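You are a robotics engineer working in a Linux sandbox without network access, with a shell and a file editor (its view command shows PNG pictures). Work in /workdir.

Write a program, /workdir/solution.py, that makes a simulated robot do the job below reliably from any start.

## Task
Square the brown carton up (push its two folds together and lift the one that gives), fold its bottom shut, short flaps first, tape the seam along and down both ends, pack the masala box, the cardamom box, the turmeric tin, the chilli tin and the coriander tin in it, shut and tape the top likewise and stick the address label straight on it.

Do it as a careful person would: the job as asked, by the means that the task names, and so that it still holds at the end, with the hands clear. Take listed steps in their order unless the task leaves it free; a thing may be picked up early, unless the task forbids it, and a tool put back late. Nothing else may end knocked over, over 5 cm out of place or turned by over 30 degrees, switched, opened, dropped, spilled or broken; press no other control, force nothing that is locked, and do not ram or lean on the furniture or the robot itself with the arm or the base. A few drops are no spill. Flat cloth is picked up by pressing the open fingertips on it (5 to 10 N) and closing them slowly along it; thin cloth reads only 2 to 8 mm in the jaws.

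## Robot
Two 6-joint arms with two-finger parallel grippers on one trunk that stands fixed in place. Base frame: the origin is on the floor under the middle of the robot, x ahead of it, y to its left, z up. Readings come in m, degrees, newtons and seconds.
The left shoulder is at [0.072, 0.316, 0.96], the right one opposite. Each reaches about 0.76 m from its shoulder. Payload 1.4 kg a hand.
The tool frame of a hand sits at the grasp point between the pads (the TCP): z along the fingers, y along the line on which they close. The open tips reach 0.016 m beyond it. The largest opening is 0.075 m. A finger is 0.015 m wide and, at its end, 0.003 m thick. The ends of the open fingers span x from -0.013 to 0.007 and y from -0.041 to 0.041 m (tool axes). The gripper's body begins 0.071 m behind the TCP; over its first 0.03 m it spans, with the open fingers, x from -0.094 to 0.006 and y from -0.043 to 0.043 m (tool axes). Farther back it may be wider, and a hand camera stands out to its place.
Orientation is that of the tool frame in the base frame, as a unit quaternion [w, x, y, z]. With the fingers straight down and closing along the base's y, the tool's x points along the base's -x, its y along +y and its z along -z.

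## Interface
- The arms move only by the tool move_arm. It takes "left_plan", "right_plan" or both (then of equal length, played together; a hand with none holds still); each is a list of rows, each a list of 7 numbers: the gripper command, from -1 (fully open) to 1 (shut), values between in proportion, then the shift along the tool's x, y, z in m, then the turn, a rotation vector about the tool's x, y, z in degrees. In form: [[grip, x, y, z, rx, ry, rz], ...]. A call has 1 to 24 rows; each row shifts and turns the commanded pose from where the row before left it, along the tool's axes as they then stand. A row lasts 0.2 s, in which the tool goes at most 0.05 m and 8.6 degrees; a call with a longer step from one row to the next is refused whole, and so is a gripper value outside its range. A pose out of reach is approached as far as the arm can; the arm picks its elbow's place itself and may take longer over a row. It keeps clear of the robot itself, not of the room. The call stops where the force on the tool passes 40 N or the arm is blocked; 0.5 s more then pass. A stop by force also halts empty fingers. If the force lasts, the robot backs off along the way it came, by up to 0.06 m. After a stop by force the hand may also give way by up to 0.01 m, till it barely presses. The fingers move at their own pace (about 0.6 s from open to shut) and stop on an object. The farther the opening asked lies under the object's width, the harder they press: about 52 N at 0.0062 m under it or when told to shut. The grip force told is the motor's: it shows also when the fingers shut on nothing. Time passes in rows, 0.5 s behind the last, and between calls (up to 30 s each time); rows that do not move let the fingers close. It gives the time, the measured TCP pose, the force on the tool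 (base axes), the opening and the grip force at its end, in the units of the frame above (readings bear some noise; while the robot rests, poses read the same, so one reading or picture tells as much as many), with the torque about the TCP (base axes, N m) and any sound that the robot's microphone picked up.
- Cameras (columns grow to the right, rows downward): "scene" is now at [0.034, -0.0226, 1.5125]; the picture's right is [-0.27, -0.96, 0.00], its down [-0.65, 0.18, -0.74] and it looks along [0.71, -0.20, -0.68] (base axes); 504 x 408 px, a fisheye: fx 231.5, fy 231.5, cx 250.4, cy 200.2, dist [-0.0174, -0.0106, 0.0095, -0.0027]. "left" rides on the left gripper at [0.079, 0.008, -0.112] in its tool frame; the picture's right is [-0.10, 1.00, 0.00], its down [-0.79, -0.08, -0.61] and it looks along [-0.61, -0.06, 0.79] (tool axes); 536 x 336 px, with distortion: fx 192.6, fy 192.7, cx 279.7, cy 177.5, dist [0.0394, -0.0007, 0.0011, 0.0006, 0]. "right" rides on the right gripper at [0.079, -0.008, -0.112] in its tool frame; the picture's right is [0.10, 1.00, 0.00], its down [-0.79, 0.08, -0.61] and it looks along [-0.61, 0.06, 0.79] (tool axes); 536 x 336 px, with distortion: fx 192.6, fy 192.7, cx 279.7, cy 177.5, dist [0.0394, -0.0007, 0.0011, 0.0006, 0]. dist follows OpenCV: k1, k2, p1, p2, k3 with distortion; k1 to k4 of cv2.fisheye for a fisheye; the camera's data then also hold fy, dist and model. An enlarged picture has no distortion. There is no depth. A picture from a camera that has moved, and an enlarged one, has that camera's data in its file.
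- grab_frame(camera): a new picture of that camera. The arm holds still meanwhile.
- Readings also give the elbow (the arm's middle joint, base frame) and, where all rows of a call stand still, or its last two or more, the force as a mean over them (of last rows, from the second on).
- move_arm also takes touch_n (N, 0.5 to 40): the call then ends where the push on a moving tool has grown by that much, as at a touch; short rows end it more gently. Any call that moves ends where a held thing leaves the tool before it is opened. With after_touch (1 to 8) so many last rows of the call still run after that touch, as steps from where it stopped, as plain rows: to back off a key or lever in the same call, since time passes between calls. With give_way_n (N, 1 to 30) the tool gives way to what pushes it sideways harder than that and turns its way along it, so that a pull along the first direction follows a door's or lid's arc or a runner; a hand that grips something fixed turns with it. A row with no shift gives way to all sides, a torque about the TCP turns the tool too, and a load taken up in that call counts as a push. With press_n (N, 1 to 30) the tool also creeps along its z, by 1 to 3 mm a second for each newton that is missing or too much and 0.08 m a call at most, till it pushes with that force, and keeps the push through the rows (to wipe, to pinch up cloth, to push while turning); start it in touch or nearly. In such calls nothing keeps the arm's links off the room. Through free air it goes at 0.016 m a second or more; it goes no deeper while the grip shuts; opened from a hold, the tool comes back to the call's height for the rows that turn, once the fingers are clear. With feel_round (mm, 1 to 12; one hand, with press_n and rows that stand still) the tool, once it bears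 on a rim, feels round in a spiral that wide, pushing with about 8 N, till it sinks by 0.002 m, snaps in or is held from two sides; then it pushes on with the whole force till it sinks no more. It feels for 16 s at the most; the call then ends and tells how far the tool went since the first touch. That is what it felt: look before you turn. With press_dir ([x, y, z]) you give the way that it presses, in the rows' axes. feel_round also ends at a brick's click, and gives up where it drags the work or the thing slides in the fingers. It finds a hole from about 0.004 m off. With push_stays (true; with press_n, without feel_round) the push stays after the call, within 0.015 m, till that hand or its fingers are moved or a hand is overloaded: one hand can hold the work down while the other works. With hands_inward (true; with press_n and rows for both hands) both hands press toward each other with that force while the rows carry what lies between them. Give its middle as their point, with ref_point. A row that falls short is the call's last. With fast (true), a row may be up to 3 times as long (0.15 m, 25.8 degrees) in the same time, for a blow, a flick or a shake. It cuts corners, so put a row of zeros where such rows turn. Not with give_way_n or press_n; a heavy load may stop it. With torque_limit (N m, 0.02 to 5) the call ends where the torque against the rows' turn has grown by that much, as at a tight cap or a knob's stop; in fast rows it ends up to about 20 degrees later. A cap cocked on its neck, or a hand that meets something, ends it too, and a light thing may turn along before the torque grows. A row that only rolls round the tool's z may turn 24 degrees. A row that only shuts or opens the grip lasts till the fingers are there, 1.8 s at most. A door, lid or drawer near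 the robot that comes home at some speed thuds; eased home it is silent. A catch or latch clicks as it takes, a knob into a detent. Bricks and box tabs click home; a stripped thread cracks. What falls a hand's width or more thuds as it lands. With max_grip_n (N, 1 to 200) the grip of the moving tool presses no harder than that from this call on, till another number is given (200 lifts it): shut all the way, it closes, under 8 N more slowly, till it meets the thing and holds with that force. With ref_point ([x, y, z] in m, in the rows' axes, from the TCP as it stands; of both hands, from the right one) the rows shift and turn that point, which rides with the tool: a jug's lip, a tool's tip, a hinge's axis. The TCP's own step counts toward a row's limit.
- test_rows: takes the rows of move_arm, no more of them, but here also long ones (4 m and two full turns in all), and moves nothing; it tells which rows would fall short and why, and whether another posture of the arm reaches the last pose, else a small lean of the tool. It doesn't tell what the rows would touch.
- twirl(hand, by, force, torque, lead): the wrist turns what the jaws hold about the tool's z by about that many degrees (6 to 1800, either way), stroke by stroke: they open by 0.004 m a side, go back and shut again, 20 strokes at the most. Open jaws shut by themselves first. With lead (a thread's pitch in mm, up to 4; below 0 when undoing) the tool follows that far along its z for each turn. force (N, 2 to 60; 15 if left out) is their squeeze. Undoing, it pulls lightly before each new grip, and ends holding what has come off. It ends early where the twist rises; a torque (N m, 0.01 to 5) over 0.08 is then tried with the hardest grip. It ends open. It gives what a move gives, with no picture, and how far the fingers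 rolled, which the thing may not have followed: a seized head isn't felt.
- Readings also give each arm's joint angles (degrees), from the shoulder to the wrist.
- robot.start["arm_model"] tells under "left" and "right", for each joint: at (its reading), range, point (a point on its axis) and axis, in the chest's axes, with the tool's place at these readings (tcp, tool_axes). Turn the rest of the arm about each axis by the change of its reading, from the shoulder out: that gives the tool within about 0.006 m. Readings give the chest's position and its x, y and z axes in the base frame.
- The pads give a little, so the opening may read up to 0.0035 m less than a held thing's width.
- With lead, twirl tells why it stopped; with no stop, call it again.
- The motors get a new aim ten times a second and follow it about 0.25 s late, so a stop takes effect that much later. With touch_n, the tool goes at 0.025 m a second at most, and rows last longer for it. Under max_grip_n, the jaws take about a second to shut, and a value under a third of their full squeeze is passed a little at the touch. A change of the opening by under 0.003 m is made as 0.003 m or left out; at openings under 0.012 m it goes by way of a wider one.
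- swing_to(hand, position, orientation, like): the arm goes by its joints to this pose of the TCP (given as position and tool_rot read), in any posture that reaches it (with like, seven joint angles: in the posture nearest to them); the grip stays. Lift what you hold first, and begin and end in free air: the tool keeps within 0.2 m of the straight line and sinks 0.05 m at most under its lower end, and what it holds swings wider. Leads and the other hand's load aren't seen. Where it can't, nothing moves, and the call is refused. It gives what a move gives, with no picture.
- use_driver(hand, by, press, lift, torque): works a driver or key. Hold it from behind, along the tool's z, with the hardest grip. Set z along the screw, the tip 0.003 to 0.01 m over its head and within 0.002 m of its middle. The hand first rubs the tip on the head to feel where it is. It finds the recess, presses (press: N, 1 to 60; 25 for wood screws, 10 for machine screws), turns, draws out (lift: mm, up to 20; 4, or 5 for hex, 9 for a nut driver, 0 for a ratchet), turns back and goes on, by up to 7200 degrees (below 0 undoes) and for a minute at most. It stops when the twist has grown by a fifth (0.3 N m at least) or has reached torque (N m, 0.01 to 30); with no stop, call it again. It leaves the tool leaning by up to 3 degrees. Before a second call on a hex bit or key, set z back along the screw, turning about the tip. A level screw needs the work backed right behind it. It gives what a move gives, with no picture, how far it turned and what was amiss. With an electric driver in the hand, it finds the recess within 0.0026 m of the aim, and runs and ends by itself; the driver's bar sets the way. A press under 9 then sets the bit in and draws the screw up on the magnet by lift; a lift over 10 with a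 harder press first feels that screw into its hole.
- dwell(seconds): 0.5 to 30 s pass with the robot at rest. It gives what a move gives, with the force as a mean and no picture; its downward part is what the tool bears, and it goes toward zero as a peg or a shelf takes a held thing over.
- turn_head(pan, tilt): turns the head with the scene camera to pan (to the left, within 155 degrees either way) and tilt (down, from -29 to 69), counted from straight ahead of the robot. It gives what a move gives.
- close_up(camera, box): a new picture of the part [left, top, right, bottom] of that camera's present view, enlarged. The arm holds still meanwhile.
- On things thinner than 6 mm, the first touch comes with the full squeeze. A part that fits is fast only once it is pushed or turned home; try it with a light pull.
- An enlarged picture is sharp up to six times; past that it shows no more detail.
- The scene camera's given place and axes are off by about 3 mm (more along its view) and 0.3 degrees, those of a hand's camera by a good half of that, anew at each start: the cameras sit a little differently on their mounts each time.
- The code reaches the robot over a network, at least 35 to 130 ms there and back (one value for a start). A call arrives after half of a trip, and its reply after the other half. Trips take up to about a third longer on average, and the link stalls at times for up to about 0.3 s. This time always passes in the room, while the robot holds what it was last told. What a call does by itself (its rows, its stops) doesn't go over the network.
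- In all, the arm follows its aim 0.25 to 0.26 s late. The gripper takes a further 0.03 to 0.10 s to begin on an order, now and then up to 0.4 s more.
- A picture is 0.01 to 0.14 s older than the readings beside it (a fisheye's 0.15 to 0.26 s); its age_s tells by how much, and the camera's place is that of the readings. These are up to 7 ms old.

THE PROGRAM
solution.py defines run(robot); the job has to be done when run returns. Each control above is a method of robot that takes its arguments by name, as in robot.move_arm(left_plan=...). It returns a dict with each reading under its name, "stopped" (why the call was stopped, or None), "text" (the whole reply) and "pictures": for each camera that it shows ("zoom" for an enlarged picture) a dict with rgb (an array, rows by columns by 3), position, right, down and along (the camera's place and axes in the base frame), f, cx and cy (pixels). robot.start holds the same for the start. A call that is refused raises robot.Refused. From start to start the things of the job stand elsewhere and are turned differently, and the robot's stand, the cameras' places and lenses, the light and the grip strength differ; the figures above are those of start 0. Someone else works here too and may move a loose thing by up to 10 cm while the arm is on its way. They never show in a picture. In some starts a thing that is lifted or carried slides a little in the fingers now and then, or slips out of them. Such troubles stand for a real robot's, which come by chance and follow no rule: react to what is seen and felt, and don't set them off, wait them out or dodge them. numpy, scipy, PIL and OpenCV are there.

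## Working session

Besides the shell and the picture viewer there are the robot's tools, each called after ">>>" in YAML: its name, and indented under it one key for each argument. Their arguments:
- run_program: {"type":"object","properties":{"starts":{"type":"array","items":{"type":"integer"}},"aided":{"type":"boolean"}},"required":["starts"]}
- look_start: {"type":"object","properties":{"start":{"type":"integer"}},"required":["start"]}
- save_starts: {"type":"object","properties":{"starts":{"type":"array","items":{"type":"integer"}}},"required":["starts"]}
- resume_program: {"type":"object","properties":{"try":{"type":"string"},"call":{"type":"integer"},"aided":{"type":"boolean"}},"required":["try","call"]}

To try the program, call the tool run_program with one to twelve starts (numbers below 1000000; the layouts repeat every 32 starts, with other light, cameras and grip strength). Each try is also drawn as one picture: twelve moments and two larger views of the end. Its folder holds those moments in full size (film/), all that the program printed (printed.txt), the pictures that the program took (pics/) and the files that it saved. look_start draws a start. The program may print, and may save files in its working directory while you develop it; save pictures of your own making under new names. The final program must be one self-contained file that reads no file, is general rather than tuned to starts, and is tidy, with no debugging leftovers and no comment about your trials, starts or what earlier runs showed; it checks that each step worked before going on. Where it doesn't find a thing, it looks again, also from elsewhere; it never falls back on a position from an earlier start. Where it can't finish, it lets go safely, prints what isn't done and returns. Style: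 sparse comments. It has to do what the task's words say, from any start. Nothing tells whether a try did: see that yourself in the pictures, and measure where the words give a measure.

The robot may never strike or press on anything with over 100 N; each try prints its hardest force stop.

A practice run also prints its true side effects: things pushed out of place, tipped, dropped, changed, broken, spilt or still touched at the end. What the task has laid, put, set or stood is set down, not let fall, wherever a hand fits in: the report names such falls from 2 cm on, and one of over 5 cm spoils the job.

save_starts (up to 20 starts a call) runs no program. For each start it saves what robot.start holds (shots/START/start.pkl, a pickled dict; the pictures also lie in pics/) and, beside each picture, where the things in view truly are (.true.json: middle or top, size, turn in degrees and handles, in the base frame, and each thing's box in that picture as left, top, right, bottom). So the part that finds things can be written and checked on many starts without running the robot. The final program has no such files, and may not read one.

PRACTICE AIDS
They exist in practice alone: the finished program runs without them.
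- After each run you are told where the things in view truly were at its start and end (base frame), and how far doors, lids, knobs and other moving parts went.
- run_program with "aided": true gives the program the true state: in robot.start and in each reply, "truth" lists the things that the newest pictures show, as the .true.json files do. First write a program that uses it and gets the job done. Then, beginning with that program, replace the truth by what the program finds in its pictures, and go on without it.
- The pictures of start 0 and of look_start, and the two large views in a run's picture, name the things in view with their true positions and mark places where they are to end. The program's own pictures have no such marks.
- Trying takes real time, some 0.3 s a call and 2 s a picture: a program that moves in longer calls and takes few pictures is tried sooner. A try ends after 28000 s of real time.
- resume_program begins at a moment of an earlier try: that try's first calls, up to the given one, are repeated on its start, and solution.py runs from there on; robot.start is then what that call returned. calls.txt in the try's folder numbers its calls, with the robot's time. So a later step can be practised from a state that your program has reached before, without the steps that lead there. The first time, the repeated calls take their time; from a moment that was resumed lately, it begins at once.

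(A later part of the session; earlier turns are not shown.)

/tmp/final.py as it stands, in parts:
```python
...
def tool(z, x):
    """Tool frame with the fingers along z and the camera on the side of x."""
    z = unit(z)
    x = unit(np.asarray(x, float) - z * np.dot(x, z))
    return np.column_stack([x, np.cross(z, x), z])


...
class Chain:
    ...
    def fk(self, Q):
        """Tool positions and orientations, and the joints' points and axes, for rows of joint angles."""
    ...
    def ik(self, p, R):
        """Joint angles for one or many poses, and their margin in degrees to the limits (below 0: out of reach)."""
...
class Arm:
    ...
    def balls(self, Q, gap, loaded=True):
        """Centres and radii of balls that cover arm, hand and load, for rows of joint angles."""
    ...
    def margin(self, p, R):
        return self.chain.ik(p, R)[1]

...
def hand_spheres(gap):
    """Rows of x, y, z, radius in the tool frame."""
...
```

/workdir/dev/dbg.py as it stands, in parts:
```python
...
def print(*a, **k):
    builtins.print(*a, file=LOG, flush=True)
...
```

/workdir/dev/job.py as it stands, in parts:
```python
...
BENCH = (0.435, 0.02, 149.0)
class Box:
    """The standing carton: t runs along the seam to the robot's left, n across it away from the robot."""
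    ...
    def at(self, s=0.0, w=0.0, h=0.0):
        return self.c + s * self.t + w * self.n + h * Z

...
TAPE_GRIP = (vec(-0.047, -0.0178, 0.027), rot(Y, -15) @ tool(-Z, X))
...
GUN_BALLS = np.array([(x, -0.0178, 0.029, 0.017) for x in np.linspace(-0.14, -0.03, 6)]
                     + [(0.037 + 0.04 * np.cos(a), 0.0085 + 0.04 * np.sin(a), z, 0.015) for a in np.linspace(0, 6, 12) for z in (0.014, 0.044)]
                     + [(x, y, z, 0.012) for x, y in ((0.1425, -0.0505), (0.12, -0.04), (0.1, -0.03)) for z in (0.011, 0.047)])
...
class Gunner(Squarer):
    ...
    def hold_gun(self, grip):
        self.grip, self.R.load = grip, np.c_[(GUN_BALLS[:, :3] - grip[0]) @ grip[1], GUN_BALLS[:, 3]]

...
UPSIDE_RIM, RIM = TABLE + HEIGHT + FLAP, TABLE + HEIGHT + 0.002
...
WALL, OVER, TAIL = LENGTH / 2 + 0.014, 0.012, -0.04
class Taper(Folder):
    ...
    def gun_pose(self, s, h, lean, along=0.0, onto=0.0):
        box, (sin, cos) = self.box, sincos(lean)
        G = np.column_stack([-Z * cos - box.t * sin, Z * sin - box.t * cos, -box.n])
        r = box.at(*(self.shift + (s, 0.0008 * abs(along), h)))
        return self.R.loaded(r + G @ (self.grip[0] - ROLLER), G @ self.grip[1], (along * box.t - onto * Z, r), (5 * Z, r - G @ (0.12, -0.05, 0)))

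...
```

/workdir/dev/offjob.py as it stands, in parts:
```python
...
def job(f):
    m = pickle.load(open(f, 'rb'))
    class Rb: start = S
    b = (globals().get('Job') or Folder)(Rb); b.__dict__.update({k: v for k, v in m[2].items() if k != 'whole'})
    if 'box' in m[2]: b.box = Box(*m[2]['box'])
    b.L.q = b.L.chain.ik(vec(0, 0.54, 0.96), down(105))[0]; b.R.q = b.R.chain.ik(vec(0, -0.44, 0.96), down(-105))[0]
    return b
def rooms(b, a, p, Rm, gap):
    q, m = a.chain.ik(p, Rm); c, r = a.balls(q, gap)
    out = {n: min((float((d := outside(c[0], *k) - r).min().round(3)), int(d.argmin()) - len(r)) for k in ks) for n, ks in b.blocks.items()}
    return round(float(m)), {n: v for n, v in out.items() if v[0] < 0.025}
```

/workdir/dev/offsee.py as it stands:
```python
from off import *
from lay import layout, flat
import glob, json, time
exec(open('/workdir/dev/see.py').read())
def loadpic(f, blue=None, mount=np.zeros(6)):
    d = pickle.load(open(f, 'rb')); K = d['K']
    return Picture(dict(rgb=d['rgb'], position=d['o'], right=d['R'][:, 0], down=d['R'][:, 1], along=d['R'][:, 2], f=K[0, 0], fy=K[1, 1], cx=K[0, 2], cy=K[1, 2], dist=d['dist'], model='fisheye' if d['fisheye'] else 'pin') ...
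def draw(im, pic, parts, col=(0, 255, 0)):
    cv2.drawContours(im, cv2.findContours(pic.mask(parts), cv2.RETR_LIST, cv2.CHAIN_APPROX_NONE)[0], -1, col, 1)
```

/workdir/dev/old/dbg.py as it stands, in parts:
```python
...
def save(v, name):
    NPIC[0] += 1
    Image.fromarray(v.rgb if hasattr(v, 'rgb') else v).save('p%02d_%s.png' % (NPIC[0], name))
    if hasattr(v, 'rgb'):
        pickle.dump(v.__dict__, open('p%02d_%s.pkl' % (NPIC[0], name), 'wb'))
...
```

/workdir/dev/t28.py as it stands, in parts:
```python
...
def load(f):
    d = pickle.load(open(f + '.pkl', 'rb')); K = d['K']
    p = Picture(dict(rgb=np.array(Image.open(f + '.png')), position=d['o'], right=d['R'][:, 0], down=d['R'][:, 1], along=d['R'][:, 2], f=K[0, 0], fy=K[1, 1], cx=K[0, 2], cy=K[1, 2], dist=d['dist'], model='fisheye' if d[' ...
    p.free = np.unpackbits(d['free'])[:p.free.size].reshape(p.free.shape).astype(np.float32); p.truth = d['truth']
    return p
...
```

```bash
cd /workdir; ./sm 107; ./lg1 107 104 '== stand_tube' 75
```

```text
## 107_start104
=square@96;=park_gun@115;=stand_tube@132;FAILED crease_flaps the carton does not stay square and in its place;
## 107_start105
UPSET 3 (left hand): the held thing left the tool;=square@100;=park_gun@116;=stand_tube@132;=crease_flaps@175;=shut_short@235;=shut_bottom@275;=tape_seam@356;POSTURE on end;=turn_over@386;=spread_flaps@412;UPSET pack_one the coriander tin has been moved;AGAIN the coriander tin is not in the carton; [t=1070.2] left hand out of reach, : row 1 (row 1: the arm would meet the robot's body; short by 0.013 m and 0.0 degrees);UPSET pack_one left hand out of reach, ;AGAIN the coriander tin is not in the carton; [t=1082.3] left hand out of reach, : row 1 (row 1: the arm would meet the robot's body; short by 0.013 m and 0.0 degrees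);UPSET pack_one left hand out of reach, ;AGAIN the coriander tin is not in the carton; [t=1093.2] left hand out of reach, : row 1 (row 1: the arm would meet the robot's body; short by 0.013 m and 0.0 degrees);UPSET pack_one left hand out of reach, ;AGAIN the coriander tin is not in the carton; [t=1103.7] left hand out of reach, : row 1 (row 1: the arm would meet the robot's body; short by 0.005 m and 1.0 degrees);UPSET pack_one left hand out of reach, ;AGAIN the coriander tin is not in the carton;FAILED pack the coriander tin is not in the carton;
## 107_start106
UPSET the masala box has been moved;UPSET 2 (left hand): the held thing left the tool; [t=187.5] STOP 13 (right hand): force at 40 N ;UPSET overbend 13 (right hand): force at 40 N ;=square@150;=park_gun@166;=stand_tube@185;=crease_flaps@226;fetch 457,119,993 -104 -121 18 0;=shut_short@314;=shut_bottom@356; [t=963.0] right hand out of reach, : row 10 (row 10: the arm would meet the other arm; short by 0.015 m and 2.0 degrees);AGAIN the seam is not taped;=tape_seam@530;POSTURE on end;=turn_over@559;=spread_flaps@586;UPSET pack_one 2 (left hand): the held thing left the tool;AGAIN the coriander tin is not in the carton;=pack@703;UPSET fold_long_over () a long flap has not gone home; [t=1618.7] right hand out of reach, : row 5 (row 5: joint 6 at its end (1 is at the shoulder); short by 0.003 m and 4.0 degr; [t=1619.7] right hand out of reach, : row 1 (row 1: joint 6 at its end (1 is at the shoulder); short by 0.003 m and 4.0 degr;UPSET fold_long_over () right hand out of reach, ; [t=1653.4] right hand out of reach, : row 4 (row 4: joint 6 at its end (1 is at the shoulder); short by 0.006 m and 2.0 degr; [t=1654.2] right hand out of reach, : row 1 (row 1: joint 6 at its end (1 is at the shoulder); short by 0.02 m and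 6.0 degre;UPSET fold_long_over () right hand out of reach, ; [t=1687.8] right hand out of reach, : row 12 (row 12: joint 6 at its end (1 is at the shoulder); short by 0.007 m and 5.0 de; [t=1688.6] right hand out of reach, : row 1 (row 1: joint 6 at its end (1 is at the shoulder); short by 0.007 m and 5.0 degr;UPSET fold_long_over () right hand out of reach, ;FAILED shut_top right hand out of reach, ;
## 107_start107
=square@98;=park_gun@115;=stand_tube@132;=crease_flaps@173;=shut_short@214;=shut_bottom@253;=tape_seam@325;POSTURE on end;=turn_over@356;=spread_flaps@385; TIGHT route left [ 0.032 -0.006 -0.006] pack_one; TIGHT route left [ 0.032 -0.006 -0.006] pack_one; TIGHT route left [ 0.032 -0.005 -0.005] pack_one; TIGHT route left [ 0.032 -0.005 -0.005] pack_one; TIGHT route left [ 0.027 -0.006 -0.006] pack_one;=pack@492;=shut_top@528;=tape_seam2@622;=return_gun@639;=turn_box@661;UPSET peel_label () 1 (right hand): the held thing left the tool;UPSET peel_label () 1 (right hand): the held thing left the tool;=take_label@706;=stick_label@752;
== stand_tube @132 t=272 cpu=13
 crease r t288 391,41,953 e 7,3,6 F 1,-1,4 gap 2.5
 T: bbf=-4 bc 488,83,866/151/90 bw=96 lw=84 rbf=52 rw=84
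 T: bbf=-4 bc 485,88,866/151/88 bw=100 rbf=30 rw=80
 T: bbf=-4 bc 484,86,866/151/90 bw=100 rbf=24 rw=80
 T: bbf=-4 bc 484,86,866/151/90 bw=100 lw=80 rbf=24 rw=80
seen box 435,25 151,11,21,4,1,-5 err 0,-2 -0.0 90
 crease r t317 496,20,948 e 2,12,2 F -2,-1,5 gap 2.8
 T: bbf=-4 bc 491,105,868/141/89 bw=97 fbf=-6 lbf=54 lw=83 rbf=24 rw=83
 T: bbf=-5 bc 499,98,867/141/88 bw=94 lbf=33 lw=86 rbf=24 rw=86
 T: bbf=-5 bc 494,99,866/142/90 bw=95 lbf=26 lw=85 rbf=24
 T: bbf=-5 bc 494,99,866/142/90 bw=95 lbf=26 lw=85 rbf=24 rw=85
seen box 441,41 142,6,22,28,-1,-5 err 0,-2 0.4 90
 both l t352 497,102,977 e 4,5,0 F -1,2,0 gap 2.8
 both r t352 383,-20,978 e -7,-6,1 F 0,1,3 gap 2.8
 T: bbf=-3 bc 496,96,868/144/90 bw=98 fbf=-4 lbf=26 lw=82 rbf=24 rw=82
 bent l t354 461,99,976 e 4,7,-1 F 6,1,4 gap 2.5
 bent r t354 407,-60,977 e -5,-7,0 F 1,3,4 gap 2.8
 T: bbf=-4 bc 461,92,866/151/90 bw=78 fbf=-4 lbf=26 lw=102 rbf=24 rw=102
seen box 435,23 151,5,20,29,0,-5 err 1,-2 -0.2 90
 both l t394 484,93,978 e 7,7,1 F 2,1,2 gap 2.8
 both r t394 392,-48,979 e 0,-8,2 F 0,1,5 gap 2.5
 T: bbf=-4 bc 478,89,866/153/90 bw=96 fbf=-4 lbf=26 lw=84 rbf=24 rw=84
 bent l t396 463,100,978 e 13,6,1 F 9,0,3 gap 2.5
 bent r t396 418,-61,979 e -2,-7,2 F -7,-5,0 gap 2.8
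 T: bbf=-4 bc 457,96,866/152/90 bw=76 fbf=-4 lbf=26 lw=104 rbf=24 rw=104
seen box 440,25 151,5,21,28,0,-4 err 1,-2 0.4 90
 both l t434 482,94,976 e 0,6,-1 F -3,3,0 gap 2.8
 both r t434 392,-49,976 e -5,-10,-1 F -1,0,4 gap 2.8
 T: bbf=-3 bc 481,86,866/153/90 bw=96 fbf=-4 lbf=26 lw=84 rbf=24 rw=84
 bent l t436 454,103,976 e 11,7,-1 F 11,0,1 gap 2.5
 bent r t436 420,-64,976 e -8,-8,-1 F -10,-5,0 gap 3.1
 T: bbf=-5 bc 453,95,866/154/90 bw=75 fbf=-4 lbf=26 lw=105 rbf=24 rw=105
seen box 438,18 151,4,20,28,0,-4 err 1,-2 0.5 90
 both l t475 483,87,978 e 4,5,1 F -2,3,0 gap 2.8
 both r t475 392,-56,977 e -6,-10,0 F -2,-2,2 gap 2.8
 T: bbf=-4 bc 478,81,866/153/90 bw=96 fbf=-4 lbf=25 lw=84 rbf=24 rw=84
 bent l t477 456,100,978 e 20,4,1 F 14,1,0 gap 2.8
 bent r t477 423,-65,978 e -12,-9,1 F -12,-5,2 gap 3.7
 T: bbf=-5 bc 452,94,867/155/90 bw=74 fbf=-4 lbf=25 lw=106 rbf=24 rw=106
seen box 443,19 151,5,20,28,0,-4 err -1,-1 -0.2 90
 both l t516 487,90,976 e 2,7,-1 F -2,2,1 gap 2.5
 both r t516 393,-50,974 e -8,-6,-3 F -1,-1,2 gap 2.8
 T: bbf=-4 bc 484,82,866/153/89 bw=97 fbf=-4 lbf=25 lw=83 rbf=23 rw=83
 bent l t519 450,105,978 e 21,9,1 F 16,3,-1 gap 2.8
 bent r t519 424,-60,975 e -16,-4,-2 F -14,-8,1 gap 3.7
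 T: bbf=-5 bc 448,99,869/157/89 bw=74 fbf=-4 lbf=24 lw=106 rbf=23 rw=106
seen box 444,25 151,7,20,26,0,-4 err 0,-1 -0.0 90
 both l t558 494,93,980 e 5,7,3 F 2,2,1 gap 2.8
 both r t558 395,-42,977 e -4,-6,0 F 0,0,4 gap 2.8
 T: bbf=-4 bc 492,88,867/152/90 bw=98 fbf=-4 lbf=24 lw=82 rbf=23 rw=82
 bent l t561 452,104,981 e 22,8,4 F 16,3,0 gap 2.8
 bent r t561 426,-62,978 e -15,-6,1 F -14,-8,2 gap 4.0
 T: bbf=-5 bc 450,99,868/156/90 bw=74 fbf=-4 lbf=24 lw=106 rbf=23 rw=106
seen box 440,24 150,7,20,26,0,-4 err 1,-2 0.0 90
FAILED crease_flaps the carton does not stay square and in its place
 T: bc 486,87,866/150/90
```

```bash
cd /workdir; ./lg1 107 105 'slot coriander' 22 | cut -c1-140; grep -n "^table" runs/107_start10[57]/log.txt; ./lg1 107 106 'slot coriander' 60 | cut -c1-140
```

```text
slot coriander tin 19,0 7
hover coriander tin 16 -15 73 0
UPSET pack_one the coriander tin has been moved
seen box 430,55 148,0,-22,-29,-42,-25 err 3,-1 0.2 90
AGAIN the coriander tin is not in the carton
slot coriander tin 19,0 7
hover coriander tin 16 2 4 0
 [t=1070.2] left hand out of reach, approached as far as the arm can: row 1 (row 1: the arm would meet the robot's body; short by 0.013 m an
UPSET pack_one left hand out of reach, approached as far as the arm can
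seen box 430,55 148,0,-22,-29,-45,-25 err 2,-1 0.2 90
AGAIN the coriander tin is not in the carton
slot coriander tin 19,0 7
hover coriander tin 16 3 5 0
 [t=1082.3] left hand out of reach, approached as far as the arm can: row 1 (row 1: the arm would meet the robot's body; short by 0.013 m an
UPSET pack_one left hand out of reach, approached as far as the arm can
seen box 430,54 149,0,-22,-29,-45,-25 err 3,-2 0.6 90
AGAIN the coriander tin is not in the carton
slot coriander tin 19,0 6
hover coriander tin 16 2 5 0
 [t=1093.2] left hand out of reach, approached as far as the arm can: row 1 (row 1: the arm would meet the robot's body; short by 0.013 m an
UPSET pack_one left hand out of reach, approached as far as the arm can
seen box 430,55 148,0,-22,-28,-44,-25 err 2,-1 0.1 90
runs/107_start105/log.txt:1:table 0.193 [-0.696  0.704] [ 0.64  -0.284  0.16 ] [-5.1 -2.2 -1.9  2.4 -2.1 -2.4]
runs/107_start107/log.txt:1:table 0.233 [-0.748  0.648] [ 0.684 -0.272  0.172] [-3.8  1.7  0.7  5.4  2.5  1.2]
slot coriander tin 28,0 5
hover coriander tin 20 -6 6 0
 grip l t1463 604,322,766 e 2,2,-2 F 1,0,2 gap 51.8
 [t=1466.1] STOP stopped in row 2 (left hand): the held thing left the tool
UPSET pack_one stopped in row 2 (left hand): the held thing left the tool; the commanded pose is now the measured one
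seen box 457,37 150,0,-29,-64,-39,-34 err 5,0 1.6 90
AGAIN the coriander tin is not in the carton
slot coriander tin 22,-9 4
hover coriander tin 20 -5 5 0
 grip l t1485 614,323,768 e -3,2,0 F -2,0,2 gap 52.4
held 3,5 1,1,-8
 put l t1498 423,46,782 e -11,11,2 F -3,2,5 gap 52.1
 inside coriander tin 8,5,8 -59 78
seen box 456,38 150,0,-30,-66,-39,-32 err 6,-1 2.5 90
== pack @703 t=1511 cpu=70
 reached l t1530 272,126,860 e -10,3,-9 F 1,0,2 gap 0.0
 reached r t1530 598,-77,868 e -7,-3,1 F 0,-1,1 gap 0.0
 T: bc 491,104,792/-32/90 btf=-27 lbf=90 ltf=111 rbf=90 rtf=126
short [([ 0.055, -0.014, -0.019]), ([-0.069, -0.008, -0.025])]
 T: bc 491,104,792/-32/90 btf=-27 ftf=-45 ltf=57 rbf=90 rtf=66
 reached l t1543 522,174,877 e -3,-2,4 F 0,0,2 gap 0.0
 T: bbf=90 bc 487,103,792/-34/90 btf=-27 ftf=-45 ltf=89 rbf=90 rtf=84
 long l t1559 498,66,885 e 2,3,-2 F -1,3,2 gap 0.0
 long r t1559 491,-14,865 e 4,-2,10 F -1,-3,3 gap 0.0
 T: bc 476,70,792/-49/90 btf=-27 fbf=90 ftf=-8 ltf=82 rbf=90 rtf=83
 T: bc 475,67,792/-50/90 fbf=90 ftf=-5 lbf=90 ltf=57 rbf=90 rtf=66
 reached r t1573 379,-93,885 e 0,3,9 F -1,1,4 gap 0.0
 shut l t1580 490,67,837 e 1,0,2 F 0,2,1 gap 0.0
 shut r t1580 423,-8,837 e 2,3,0 F 0,1,4 gap 0.0
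 T: bbf=90 bc 473,60,792/-50/90 btf=-27 ftf=-8 ltf=57 rbf=90 rtf=95
UPSET fold_long_over () a long flap has not gone home
seen box 429,35 213,0,-30,-138,-31,-14 err 14,25 82.8 90
 reached l t1608 339,158,882 e -3,2,0 F 1,0,2 gap 0.0
 [t=1618.7] right hand out of reach, approached as far as the arm can: row 5 (row 5: joint 6 at its end (1 is at the shoulder); short by 0.0
 [t=1619.7] right hand out of reach, approached as far as the arm can: row 1 (row 1: joint 6 at its end (1 is at the shoulder); short by 0.0
UPSET fold_long_over () right hand out of reach, approached as far as the arm can
seen box 427,40 213,0,-32,-139,-28,-19 err 13,29 83.4 90
 reached l t1642 337,161,882 e -4,3,-4 F 0,-1,2 gap 0.8
 [t=1653.4] right hand out of reach, approached as far as the arm can: row 4 (row 4: joint 6 at its end (1 is at the shoulder); short by 0.0
 [t=1654.2] right hand out of reach, approached as far as the arm can: row 1 (row 1: joint 6 at its end (1 is at the shoulder); short by 0.0
UPSET fold_long_over () right hand out of reach, approached as far as the arm can
seen box 423,47 215,0,-33,-139,-10,-24 err 9,36 84.9 90
 reached l t1679 335,158,890 e -1,-1,1 F 0,-1,1 gap 0.0
 [t=1687.8] right hand out of reach, approached as far as the arm can: row 12 (row 12: joint 6 at its end (1 is at the shoulder); short by 0
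 [t=1688.6] right hand out of reach, approached as far as the arm can: row 1 (row 1: joint 6 at its end (1 is at the shoulder); short by 0.0
UPSET fold_long_over () right hand out of reach, approached as far as the arm can
seen box 423,48 215,0,-34,-139,-10,-25 err 9,37 85.4 90
FAILED shut_top right hand out of reach, approached as far as the arm can
 T: bc 473,60,792/-50/90
```

```bash
cd /workdir/dev; cat offjob.py; cat t28.py | head -30; ls ../runs/107_start105/*pick*.pkl | tail -5; grep -h "robot's body" ../runs/*/log.txt | cut -c1-170 | head
```

```text
from offsee import *
exec(open('/workdir/dev/job.py').read())
def job(f):
    m = pickle.load(open(f, 'rb'))
    class Rb: start = S
    b = (globals().get('Job') or Folder)(Rb); b.__dict__.update({k: v for k, v in m[2].items() if k != 'whole'})
    if 'box' in m[2]: b.box = Box(*m[2]['box'])
    b.L.q = b.L.chain.ik(vec(0, 0.54, 0.96), down(105))[0]; b.R.q = b.R.chain.ik(vec(0, -0.44, 0.96), down(-105))[0]
    return b
def rooms(b, a, p, Rm, gap):
    q, m = a.chain.ik(p, Rm); c, r = a.balls(q, gap)
    out = {n: min((float((d := outside(c[0], *k) - r).min().round(3)), int(d.argmin()) - len(r)) for k in ks) for n, ks in b.blocks.items()}
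    return round(float(m)), {n: v for n, v in out.items() if v[0] < 0.025}
from offjob import *
from PIL import Image
def load(f):
    d = pickle.load(open(f + '.pkl', 'rb')); K = d['K']
    p = Picture(dict(rgb=np.array(Image.open(f + '.png')), position=d['o'], right=d['R'][:, 0], down=d['R'][:, 1], along=d['R'][:, 2], f=K[0, 0], fy=K[1, 1], cx=K[0, 2], cy=K[1, 2], dist=d['dist'], model='fisheye' if d['fisheye'] else 'pin'), d['blue'])
    p.free = np.unpackbits(d['free'])[:p.free.size].reshape(p.free.shape).astype(np.float32); p.truth = d['truth']
    return p
if __name__ == '__main__':
  ims = []
  for f in sorted(glob.glob('/workdir/runs/068*/p*_see_box.png')):
    whole = load(f.rsplit('/', 1)[0] + '/p001_stages'); pic = load(f[:-4])
    x, low, high = find_table(whole)[3]
    m = whole.mask([CORNERS * (0.12, high - low, 0.3) + (x + 0.06, (low + high) / 2, TABLE + 0.15)]) & (whole.card() > 0.1)
    m[whole.on_plane(np.stack(np.meshgrid(np.arange(504), np.arange(408)), -1), TABLE)[..., 0] < x] = 0
    pic.ignore(whole, cv2.dilate(m, np.ones((3, 3), np.uint8)))
    t0 = time.time(); pose = find_box(pic, vec(*BENCH), UPSIDE_RIM, (0, 0, 0, 0)); print(f, pose, time.time() - t0)
    im = (pic.rgb * (0.5 + 0.5 * pic.free[..., None])).astype(np.uint8)
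    if pose is not None: draw(im, pic, box_shape(pose, UPSIDE_RIM))
    ims.append(im)
  Image.fromarray(np.hstack(ims)).save('/tmp/a.png')
../runs/107_start105/p056_pick.pkl
../runs/107_start105/p060_pick.pkl
../runs/107_start105/p063_pick.pkl
../runs/107_start105/p066_pick.pkl
../runs/107_start105/p069_pick.pkl
   [t=236.8] right hand out of reach, approached as far as the arm can: row 14 (row 14: the arm would meet the robot's body; short by 0.007 m and 2.0 degrees)
   [t=262.4] right hand out of reach, approached as far as the arm can: row 13 (row 13: the arm would meet the robot's body; short by 0.004 m and 1.0 degrees)
   [t=333.1] right hand out of reach, approached as far as the arm can: row 13 (row 13: the arm would meet the robot's body; short by 0.024 m and 5.0 degrees)
   [t=252.5] right hand out of reach, approached as far as the arm can: row 2 (row 2: the arm would meet the robot's body; short by 0.013 m and 2.0 degrees)
   [t=1024.6] right hand out of reach, approached as far as the arm can: row 14 (row 14: the arm would meet the robot's body; short by 0.004 m and 1.0 degrees)
   [t=525.5] right hand out of reach, approached as far as the arm can: row 5 (row 5: the arm would meet the robot's body; short by 0.006 m and 0.0 degrees)
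   [t=765.9] right hand out of reach, approached as far as the arm can: row 2 (row 2: the arm would meet the robot's body; short by 0.006 m and 3.0 degrees)
   [t=1070.2] left hand out of reach, approached as far as the arm can: row 1 (row 1: the arm would meet the robot's body; short by 0.013 m and 0.0 degrees)
   [t=1082.3] left hand out of reach, approached as far as the arm can: row 1 (row 1: the arm would meet the robot's body; short by 0.013 m and 0.0 degrees)
   [t=1093.2] left hand out of reach, approached as far as the arm can: row 1 (row 1: the arm would meet the robot's body; short by 0.013 m and 0.0 degrees)
```

```bash
cd /workdir/dev; cat > t56.py <<'EOF'
from t28 import *
b = job('/workdir/runs/107_start105/mark_412_spread_flaps.pkl')
for f in ('p060', 'p063', 'p066', 'p069'):
    d = pickle.load(open(f'/workdir/runs/107_start105/{f}_pick.pkl', 'rb'))
    p, Rm = (v[0] for v in b.L.chain.fk(d['q'][0][None])[:2])
    print(f, p.round(3), 'z', Rm[:, 2].round(2), 'x', Rm[:, 0].round(2))
    for dz in (0, -0.014, -0.028, -0.055): print('   ', dz, rooms(b, b.L, p + dz * Z, Rm, 0.075))
print(b.goods, b.edge)
EOF
python3 t56.py; sed -n '/^slot coriander/,$p' ../runs/107_start105/log.txt | grep "^seen cor"; grep -n "1070.2\|1082.3" -B3 -A1 ../runs/107_start105/calls.txt
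```

```text
p060 [0.254 0.472 0.823] z [ 0.15  0.23 -0.96] x [-0.53 -0.8  -0.28]
    0 (37, {})
    -0.014 (35, {'trunk': (0.021, -22), 'coriander tin': (0.018, -111)})
    -0.028 (34, {'trunk': (0.017, -22), 'coriander tin': (0.011, -111)})
    -0.055 (32, {'table': (0.013, -111), 'trunk': (0.017, -22), 'coriander tin': (0.011, -99)})
p063 [0.221 0.394 0.822] z [ 0.07  0.25 -0.96] x [-0.24 -0.94 -0.26]
    0 (23, {'trunk': (0.001, -70)})
    -0.014 (21, {'trunk': (0.001, -70)})
    -0.028 (20, {'trunk': (0.005, -70)})
    -0.055 (17, {'table': (0.012, -111), 'trunk': (0.017, -26), 'turmeric tin': (0.021, -93)})
p066 [0.221 0.398 0.822] z [ 0.07  0.28 -0.96] x [-0.22 -0.93 -0.29]
    0 (23, {'trunk': (0.001, -70)})
    -0.014 (21, {'trunk': (0.001, -70)})
    -0.028 (19, {'trunk': (0.005, -70)})
    -0.055 (17, {'table': (0.012, -111), 'trunk': (0.018, -26), 'turmeric tin': (0.024, -93)})
p069 [0.222 0.398 0.821] z [ 0.07  0.28 -0.96] x [-0.22 -0.93 -0.28]
    0 (23, {'trunk': (0.002, -70)})
    -0.014 (21, {'trunk': (0.002, -70)})
    -0.028 (19, {'trunk': (0.006, -70)})
    -0.055 (17, {'table': (0.011, -111), 'trunk': (0.018, -26), 'turmeric tin': (0.024, -93), 'coriander tin': (0.024, -85)})
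{'masala box': array([ 0.343,  0.54 , 40.322]), 'cardamom box': array([ 0.478,  0.51 , 26.691]), 'turmeric tin': array([0.227, 0.341, 0.   ]), 'chilli tin': array([0.403, 0.42 , 0.   ]), 'coriander tin': array([0.253, 0.471, 0.   ])} 0.1930000000000001
507-507 1068.3 s move_arm
508-508 1069.3 s move_arm
509-509 1069.3 s grab_frame
510:510 1070.2 s move_arm
511-511 1071.2 s move_arm
--
516-516 1080.4 s move_arm
517-517 1081.4 s move_arm
518-518 1081.4 s grab_frame
519:519 1082.3 s move_arm
520-520 1083.3 s move_arm
```

```bash
cd /workdir; ./lg1 107 106 '== crease_flaps' 100 | grep -v "^ T: .*tf=\|reached" | cut -c1-135
```

```text
== crease_flaps @226 t=528 cpu=22
 T: bbf=-4 bc 481,83,866/148/90 lbf=116 rbf=120
short [([ 0.062, -0.01 , -0.025]), ([-0.062, -0.009, -0.02 ])]
 T: bbf=-4 bc 480,83,866/148/90 lbf=60 rbf=62
seen box 441,18 148,0,39,50,-1,-4 err 2,-1 0.4 90
 nip r t590 527,-48,892 e 1,-1,2 F -2,-1,4 gap 7.8
squeeze 29.4
 T: bbf=-3 bc 477,79,866/152/90 bw=94 lbf=172 lw=86
 T: bbf=-3 bc 482,76,866/148/90 lbf=118 rbf=61
seen box 441,10 148,0,90,90,-3,-1 err 0,-1 0.4 90
 nip r t620 348,57,893 e 3,0,3 F 4,2,6 gap 8.1
squeeze 24.8
 T: bc 496,67,867/147/90 rbf=172
 T: bc 491,78,866/149/90 lbf=96 rbf=97
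seen box 451,14 150,0,90,90,-2,-1 err -1,1 0.6 90
 both l t653 485,85,979 e -4,6,2 F -4,2,0 gap 2.5
 both r t653 412,-54,976 e 0,-2,-1 F -1,0,0 gap 2.8
 T: bbf=-5 bc 491,79,867/149/89 lbf=96 rbf=96
 bent l t655 477,87,982 e 3,2,5 F 6,-2,6 gap 2.5
 bent r t655 403,-50,977 e 7,-4,0 F 2,1,4 gap 2.5
 T: bbf=-4 bc 487,80,870/148/90 fbf=-3 lbf=96 rbf=96
seen box 475,192 166,0,90,90,0,-5 err -1,3 -0.2 90
fetch 457,119,993 -104 -121 18 0
 flap r t689 461,121,981 e 4,2,2 F -3,-4,0 gap 2.5
 T: bbf=-5 bc 503,287,888/165/98 lbf=96 rbf=96
pitch 88
 set r t696 393,-50,990 e -3,-6,13 F -3,2,17 gap 2.5
 T: bc 459,87,882/147/90 lbf=96 rbf=96
seen box 412,25 147,0,90,90,-1,-1 err 0,1 0.8 90
 both l t727 453,92,978 e -1,4,1 F 0,1,1 gap 2.5
 both r t727 370,-39,976 e -1,-1,-1 F 1,3,3 gap 2.8
 T: bbf=-4 bc 457,90,867/146/90 fbf=-3 lbf=96 rbf=96
 bent l t729 473,87,977 e -1,2,0 F -4,3,0 gap 2.5
 bent r t729 392,-48,976 e -4,-2,-1 F -2,-2,1 gap 2.5
 T: bbf=-4 bc 476,82,866/147/90 fbf=-3 lbf=96 rbf=96
seen box 434,24 148,0,90,90,0,-5 err -1,2 -0.5 90
== shut_short @314 t=750 cpu=37
 crease l t764 372,93,941 e -2,0,-4 F 0,1,5 gap 2.8
 T: bbf=-4 bc 474,72,867/146/90 fbf=58 lbf=96 rbf=96
 T: bbf=-4 bc 480,85,875/148/92 fbf=31 lbf=96 rbf=96
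 T: bbf=-4 bc 480,85,866/148/90 fbf=27 lbf=96 rbf=96
 T: bbf=-4 bc 480,85,866/148/90 fbf=27 lbf=96 rbf=96
seen box 438,22 148,0,90,90,27,-4 err -1,2 0.1 90
 crease l t796 357,48,953 e 8,2,9 F -4,1,9 gap 2.8
 T: bbf=49 bc 496,108,871/151/88 fbf=27 lbf=96 rbf=96
 T: bbf=27 bc 489,92,868/148/89 fbf=27 lbf=96 rbf=96
 T: bbf=23 bc 489,93,866/148/90 fbf=27 lbf=96 rbf=96
 T: bbf=23 bc 489,93,866/148/90 fbf=27 lbf=96 rbf=96
seen box 447,30 148,0,90,90,27,22 err -1,2 0.3 90
 T: bbf=70 bc 488,92,866/148/90 fbf=75 lbf=96 rbf=96
long [([0.006, 0.028, 0.021]), ([-0.002, -0.024, 0.022])]
 shut l t828 453,66,933 e 0,-10,23 F 1,1,16 gap 0.0
 shut r t828 429,0,932 e 18,18,21 F 0,-1,10 gap 0.0
 T: bbf=90 bc 487,90,866/148/90 fbf=90 lbf=96 rbf=96
seen box 449,29 148,0,90,90,48,51 err 0,2 0.3 90
== shut_bottom @356 t=845 cpu=41
gun hover (([-6., -0., -2.]), (2.6))
 gun r t860 331,-205,768 e 2,1,1 F 0,-1,2 gap 21.8
same grip 0.97
roll -60,25 0 at -69,4,30 F 0,0,-1 err 11,-6,-6 true -58,-160,-141 
 [t=873.3] STOP stopped in row 13 (right hand): the force on the tool changed by as much as was asked
touch -2 err 10,-5,-5 true -61,-147,-169
roll -60,40 0 at -66,4,45 F -2,1,-8 err 11,-6,-7 true -56,-160,-127 
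sight 8,-5,-2 0.28 err 13,-8,-7 true -54,-162,-127
 pin l t893 382,80,932 e 30,-12,23 F 0,0,21 gap 74.2
seen box 450,31 147,0,90,90,90,90 err 1,2 0.0 90
raised [0. 0.]
same grip 0.82
roll -150,-28 0 at -157,1,-30 F -7,6,-2 err 9,-14,-16 true -156,-6,-44 
roll -150,-40 0 at -157,1,-41 F -5,5,-3 err 9,-14,-16 true -155,-6,-55 
roll -124,-40 0 9 -1 at -108,8,-38 F -13,3,-2 err -5,-15,-14 true -122,-3,-50 rip
roll -124,-28 0 9 -1 at -106,4,-29 F -8,1,-6 err -4,-16,-15 true -122,-10,-41 
roll -124,-8 0 1 -1 at -118,0,-5 F -7,6,-2 err 7,-15,-16 true -119,-11,-18 rip
roll -124,22 5 0 -1 at -130,8,33 F -2,3,-4 err 8,-13,-18 true -130,-1,17 
roll -110,24 12 at -109,-3,30 F -4,5,-1 err 5,-13,-19 true -105,-12,13 
roll -101,22 12 at -106,2,29 F -3,3,-1 err 6,-14,-18 true -101,-8,13 
roll -101,12 12 1 7 at -101,1,20 F -2,1,9 err 2,-12,-13 true -101,-6,9 rip
roll -50,12 15 1 7 at -47,-1,14 F -3,4,5 err 1,-12,-15 true -47,-7,9 rip
 pin l t934 486,97,930 e 0,-22,33 F 1,-1,19 gap 40.0
roll 20,12 34 1 7 at 26,1,15 F -1,2,5 err -6,-10,-16 true 13,-4,10 rip, rip
roll 65,12 54 1 7 at 69,-2,14 F -1,-1,6 err -9,-8,-12 true 52,-5,12 rip, rip
roll 80,12 54 1 7 at 84,-1,12 F -2,-3,2 err -8,-10,-12 true 69,-6,13 rip
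roll 89,12 54 1 7 at 94,-2,13 F -3,-3,3 err -10,-9,-13 true 77,-6,12 rip
roll 98,12 54 1 7 at 101,0,12 F -3,-3,2 err -11,-10,-14 true 83,-5,11 
roll 107,12 54 1 7 at 110,-1,13 F -3,-4,2 err -10,-8,-13 true 93,-4,13 rip
roll 116,12 54 1 7 at 121,0,13 F -3,-3,2 err -10,-9,-15 true 103,-4,10 
roll 125,12 54 1 7 at 133,1,12 F 0,-4,3 err -8,-8,-14 true 117,-2,10 
roll 134,12 54 1 7 at 165,-4,-21 F -3,-6,-6 err -8,-11,-18 true 149,-10,-26 
roll 124,-16 54 -7 1 at 111,-15,-17 F 1,-3,-3 err -6,-7,-17 true 127,-15,-22 
 [t=950.6] the left upper arm leant on something, up to 8 N: 
roll 124,-32 54 -7 1 at 109,-6,-19 F 2,-8,0 err -5,0,-18 true 127,1,-24 
 [t=951.9] the left upper arm leant on something, up to 10 N: 
roll 124,-48 54 -7 1 at 109,2,-29 F 3,-7,3 err -5,11,-18 true 127,20,-34 
 [t=952.9] the left upper arm leant on something, up to 9 N: 
roll 124,-56 54 -7 1 at 110,1,-37 F 2,-6,3 err -5,14,-18 true 127,22,-43 
 [t=954.3] the left upper arm leant on something, up to 8 N: 
```

```bash
cd /workdir; ./lg1 107 106 't=954.3' 28 | cut -c1-135; grep -c "leant on" runs/09*/log.txt runs/10*/log.txt | grep -v ":0"; ls runs/107_start106/film; grep -h "leant on" runs/09*/log.txt runs/10*/log.txt | sed 's/.*\] //; s/up to.*//' | sort | uniq -c
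```

```text
 [t=954.3] the left upper arm leant on something, up to 8 N: 
 [t=960.4] heard: snap
roll 124,-56 29 -1.5 at 115,6,-48 F 2,3,-4 err -1,10,-24 true 136,23,-59 snap
 [t=963.0] right hand out of reach, approached as far as the arm can: row 10 (row 10: the arm would meet the other arm; short by 0.015 
roll 145,50 10 at 146,6,21 F 0,2,-6 err 5,7,-21 true 173,21,12 
same grip 0.7
same grip 0.7
grip [-1. -3.] -14.6
 laid r t987 340,-216,764 e 7,-5,12 F -4,0,9 gap 21.8
seen box 446,35 148,0,90,90,90,90 err 0,1 0.3 90
raised [0. 0.02]
taped [0.51 0.35 0.36 0.35 0.36 0.36 0.36] 0.05
AGAIN the seam is not taped
gun move [ 0.389 -0.26 309.2 ] [ 0.375 -0.24 -55. ] 0 1.0 1.0
gun hover (([-1., 3., 0.]), (2.1))
 gun r t1008 324,-203,768 e 0,1,2 F -2,0,2 gap 21.8
 laid r t1015 311,-176,769 e -1,5,4 F 0,-1,-2 gap 21.8
gun hover (([-6., -0., -2.]), (1.6))
 gun r t1036 329,-202,768 e -1,3,1 F -1,-1,2 gap 21.8
same grip 0.96
roll -60,25 0 at -69,31,38 F 0,0,-1 err 11,-6,-9 true -58,-134,-135 
 [t=1051.0] STOP stopped in row 15 (right hand): the force on the tool changed by as much as was asked
touch -5 err 10,-7,-8 true -60,-129,-169
roll -60,40 0 at -66,7,43 F 1,0,-6 err 13,-5,-8 true -53,-157,-130 
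sight 9,-6,-5 0.25 err 13,-5,-8 true -53,-157,-130
 pin l t1067 373,87,932 e 3,3,10 F -5,3,24 gap 74.8
seen box 444,36 147,0,90,90,90,90 err 1,5 -1.2 90
raised [0. 0.03]
runs/093_start67/log.txt:1
runs/096_start96/log.txt:1
runs/096_start97/log.txt:4
runs/098_start100/log.txt:6
runs/107_start106/log.txt:8
00_0s.png
01_47s.png
02_102s.png
03_167s.png
04_268s.png
05_419s.png
06_580s.png
07_758s.png
08_932s.png
09_1147s.png
10_1417s.png
11_1706s.png
      1 the left forearm leant on something, 
     19 the left upper arm leant on something, 
```

```bash
cd /workdir; for f in 093_start67 096_start96 096_start97 098_start100; do echo $f; grep -B1 "leant on" runs/$f/log.txt | cut -c1-110 | head -5; done; grep "leant" runs/107_start106/log.txt | tail -4; grep -B3 "t=1129\|t=112[0-9].*leant" runs/107_start106/log.txt | cut -c1-120 | head -5; grep "leant" runs/107_start106/printed.txt | head -2; python3 - <<'EOF'
from PIL import Image
Image.open('/workdir/runs/107_start106/film/08_932s.png').crop((170,80,490,340)).resize((960,780),Image.LANCZOS).save('/tmp/m.png')
EOF
```

```text
093_start67
roll 80,12 50 1 7 at 49,-14,8 F -9,-6,-1 err -9,-7,-1 true -121,-35,2 
   [t=522.6] the left upper arm leant on something, up to 11 N: 
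096_start96
seen box 450,18 142,0,90,90,0,2 err -4,1 -0.2 90
   [t=456.3] the left forearm leant on something, up to 9 N: 
096_start97
roll 124,-10 54 -7 2 at 126,-3,-11 F 4,-2,-3 err -7,-6,-1 true 131,-5,-9 rip
   [t=649.4] the left upper arm leant on something, up to 10 N: 
roll 124,-44 54 -7 1 at 125,7,-26 F 5,-6,4 err -6,-2,-2 true 131,10,-25 
   [t=650.5] the left upper arm leant on something, up to 9 N: 
roll 124,-44 54 -7 2.5 at 126,3,-33 F 5,-2,1 err -7,-2,-2 true 132,6,-33 rip
098_start100
roll 125,12 54 1 7 at 133,-1,8 F -5,-8,-2 err -1,2,-5 true 127,2,6 
   [t=817.0] the left upper arm leant on something, up to 10 N: 
roll 124,-16 54 -7 1 at 122,-3,-5 F 6,-8,4 err 4,9,-8 true 128,7,-10 rip
   [t=818.2] the left upper arm leant on something, up to 13 N: 
roll 124,-32 54 -7 1 at 121,0,-15 F 5,-9,4 err 5,16,-12 true 127,16,-23 
   [t=1118.5] the left upper arm leant on something, up to 10 N: 
   [t=1119.7] the left upper arm leant on something, up to 9 N: 
   [t=1120.8] the left upper arm leant on something, up to 9 N: 
   [t=1122.2] the left upper arm leant on something, up to 7 N: 
roll 124,-32 54 -7 1 at 111,-4,-20 F 3,-8,1 err -1,7,-13 true 126,12,-24 
   [t=1119.7] the left upper arm leant on something, up to 9 N: 
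roll 124,-48 54 -7 1 at 112,3,-30 F 3,-6,3 err -2,15,-14 true 125,28,-34 
   [t=1120.8] the left upper arm leant on something, up to 9 N: 
roll 124,-55 54 -7 1 at 112,3,-37 F 3,-5,2 err -1,17,-13 true 126,28,-41 
```

View /tmp/m.png

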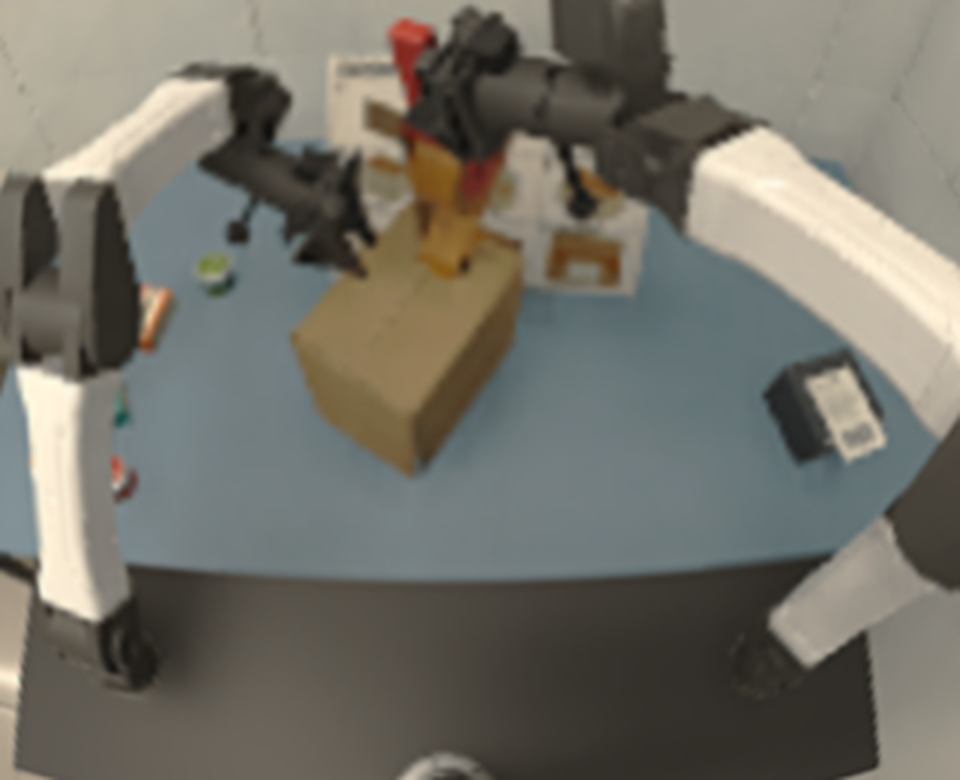

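```bash
cd /workdir/dev; cat > t57.py <<'EOF'
from t28 import *
b = job('/workdir/runs/107_start106/mark_356_shut_bottom.pkl'); b.hold_gun(TAPE_GRIP); b.shift = np.zeros(3)
def clear(x, y, yaw, rim, lean=54, h=-0.03, shift=(0, 0, 0)):
    b.box = box = Box(x, y, yaw, rim); b.shift = np.array(shift)
    Q = tool(-Z - 1.4 * box.n - 0.55 * box.t, -Z); qL, mL = b.L.chain.ik(box.at(0, 0.06, 0.004) - 0.014 * Q[:, 2], Q)
    out = []
    for w in ((WALL, h, lean), (WALL, 0.01, lean), (0.145, 0.0, 25)):
        q, m = b.R.chain.ik(*b.gun_pose(*w)); c, r = b.R.balls(q, 0.022); c2, r2 = b.L.balls(qL, 0.04)
        d = np.linalg.norm(c[0][:, None] - c2[0][None, -14:], axis=2) - r[:, None] - r2[-14:]
        i, j = np.unravel_index(d.argmin(), d.shape); out.append((round(d.min() * 1000), int(i - len(r)), int(j)))
    ms = [b.R.margin(*b.gun_pose(*w)) for w in ((-0.15, TAIL, 0), (-0.15, 0.02, 0), (-0.11, 0.024, 12), (0.02, OVER, 34), (0.065, OVER, 54), (WALL, 0, 54), (WALL, -0.05, 54), (WALL, -0.045, 20))]
    return out, np.round(ms), round(mL)
print(len(hand_spheres(0.022)), len(GUN_BALLS))
for rim in (UPSIDE_RIM, RIM):
  for pose in ((0.446, 0.035, 148), BENCH, (0.435, 0.02, 153), (0.435, 0.02, 157), (0.435, 0.0, 149), (0.435, 0, 153), (0.435, -0.02, 153), (0.455, 0, 153), (0.415, 0, 153)):
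    print(round(rim, 2), pose, *clear(*pose, rim))
EOF
python3 t57.py; cd ..; for f in runs/09[68]*/log.txt runs/107*/log.txt; do awk -v f=${f:5:12} '/^seen box/{b=$3" "$4} /^raised/&&!t{t=1;bb=b} /leant on/{l=1} /^taped/{print f, substr(bb,1,11), l+0, $NF; t=0;l=0}' $f; done
```

```text
93 36
0.92 (0.446, 0.035, 148) [(14, -54, 9), (23, -53, 8), (51, -51, 5)] [24. 16. 27. 42. 45. 43. 46. 44.] 19
0.92 (0.435, 0.02, 149.0) [(30, -54, 9), (38, -53, 9), (62, -52, 5)] [25. 18. 29. 44. 48. 46. 46. 47.] 23
0.92 (0.435, 0.02, 153) [(52, -54, 9), (57, -54, 9), (77, -52, 5)] [22. 13. 27. 45. 48. 49. 44. 48.] 27
0.92 (0.435, 0.02, 157) [(75, -54, 9), (77, -54, 9), (88, -38, 2)] [18.  8. 25. 46. 43. 45. 38. 49.] 31
0.92 (0.435, 0.0, 149) [(43, -54, 9), (49, -54, 8), (72, -52, 5)] [26. 18. 30. 46. 48. 47. 45. 49.] 23
0.92 (0.435, 0, 153) [(66, -54, 9), (68, -54, 8), (85, -51, 4)] [22. 14. 28. 46. 44. 46. 39. 48.] 27
0.92 (0.435, -0.02, 153) [(80, -54, 9), (80, -54, 8), (89, -38, 2)] [23. 14. 29. 48. 40. 42. 35. 45.] 27
0.92 (0.455, 0, 153) [(62, -54, 9), (64, -54, 8), (81, -36, 3)] [18.  8. 25. 45. 45. 46. 40. 49.] 23
0.92 (0.415, 0, 153) [(71, -54, 9), (72, -54, 9), (88, -51, 4)] [26. 18. 31. 47. 43. 46. 39. 46.] 31
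0.84 (0.446, 0.035, 148) [(16, -54, 10), (12, -54, 10), (46, -54, 6)] [30. 25. 35. 48. 41. 42. 31. 48.] 25
0.84 (0.435, 0.02, 149.0) [(35, -54, 11), (29, -54, 10), (60, -54, 6)] [31. 27. 37. 46. 40. 41. 29. 43.] 28
0.84 (0.435, 0.02, 153) [(56, -54, 11), (51, -54, 10), (76, -54, 5)] [28. 23. 35. 44. 38. 38. 25. 40.] 32
0.84 (0.435, 0.02, 157) [(78, -54, 11), (74, -54, 10), (91, -54, 5)] [25. 20. 33. 43. 33. 35. 21. 37.] 34
0.84 (0.435, 0.0, 149) [(49, -54, 10), (44, -54, 10), (70, -54, 5)] [32. 27. 38. 43. 38. 39. 27. 39.] 28
0.84 (0.435, 0, 153) [(72, -54, 10), (66, -54, 10), (85, -54, 5)] [29. 24. 36. 41. 34. 37. 23. 36.] 32
0.84 (0.435, -0.02, 153) [(87, -54, 10), (81, -54, 10), (94, -54, 5)] [29. 24. 37. 38. 29. 32. 21. 32.] 31
0.84 (0.455, 0, 153) [(68, -54, 10), (64, -54, 9), (82, -54, 5)] [25. 20. 33. 44. 35. 36. 22. 38.] 28
0.84 (0.415, 0, 153) [(73, -54, 11), (70, -54, 10), (89, -54, 5)] [32. 27. 39. 39. 33. 37. 24. 34.] 33
096_start96/ 447,30 146, 1 0.17
096_start97/ 447,31 144, 1 0.18
096_start98/ 444,21 144, 0 -0.02
096_start98/ 444,21 144, 0 -0.02
096_start98/ 444,21 144, 0 -0.02
096_start98/ 444,21 144, 0 -0.01
096_start99/ 451,20 147, 0 0.2
096_start99/ 453,22 149, 0 0.21
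096_start99/ 438,26 145, 0 0.1
098_start100 444,30 144, 1 0.14
098_start100 447,1 152,0 0 0.19
098_start101 438,33 149, 0 -0.18
098_start102 433,13 149, 0 -0.05
098_start102 403,-57 189 0 -0.01
098_start103 437,15 148, 0 0.2
098_start103 438,9 145,0 0 0.18
107_start105 437,26 148, 0 0.18
107_start106 450,31 147, 1 0.05
107_start106 444,36 147, 1 0.25
107_start107 454,27 152, 0 0.19
107_start107 438,25 145, 0 0.16
```

```bash
cd /workdir; for f in runs/09[68]*/log.txt runs/107*/log.txt; do awk -v f=${f:5:12} '/^==/{st=$2} /^seen box/{if(p){print f, st, b, "->", $3, substr($4,1,4); p=0}; b=$3" "substr($4,1,4)} /pinch l/{p=1}' $f; done
```

```text
096_start96/ tape_seam 474,11 165, -> 445,20 154,
096_start96/ tape_seam 475,10 166, -> 445,20 154,
096_start97/ tape_seam 484,4 170, -> 445,20 154,
096_start99/ return_gun 427,34 145, -> [ 0.42
096_start99/ return_gun 436,38 219, -> 436,38 208,
098_start100 tape_seam 400,89 150, -> 445,20 154,
098_start100 return_gun 439,6 152, -> 439,6 208,
098_start100 return_gun 446,5 220, -> 446,5 208,
098_start100 return_gun 440,0 200, -> 440,0 208,
098_start100 return_gun 448,4 217, -> 448,4 208,
098_start100 return_gun 443,1 200, -> 443,1 208,
098_start100 return_gun 451,4 217, -> 451,4 208,
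098_start101 shut_bottom 467,45 150, -> 435,20 149,
098_start101 shut_bottom 394,54 128, -> 371,30 230,
098_start101 shut_bottom 371,30 230, -> 435,20 165,
098_start101 shut_bottom 312,91 238, -> 435,20 173,
098_start101 shut_bottom 459,6 146, -> 435,20 149,
098_start101 shut_bottom 482,-39 142, -> 435,20 149,
098_start101 shut_bottom 488,33 137, -> 435,20 149,
098_start102 shut_bottom 407,-33 151, -> 435,20 149,
098_start102 shut_bottom 324,176 157, -> 435,20 149,
098_start102 shut_bottom 297,-213 137, -> 435,20 149,
098_start103 return_gun 438,9 145, -> [ 0.43
107_start105 shut_bottom 468,16 148, -> 435,20 149,
107_start107 shut_top 429,54 153, -> 435,20 149,
107_start107 return_gun 438,24 146, -> [ 0.43
107_start107 return_gun 448,23 217, -> 448,23 208,
```

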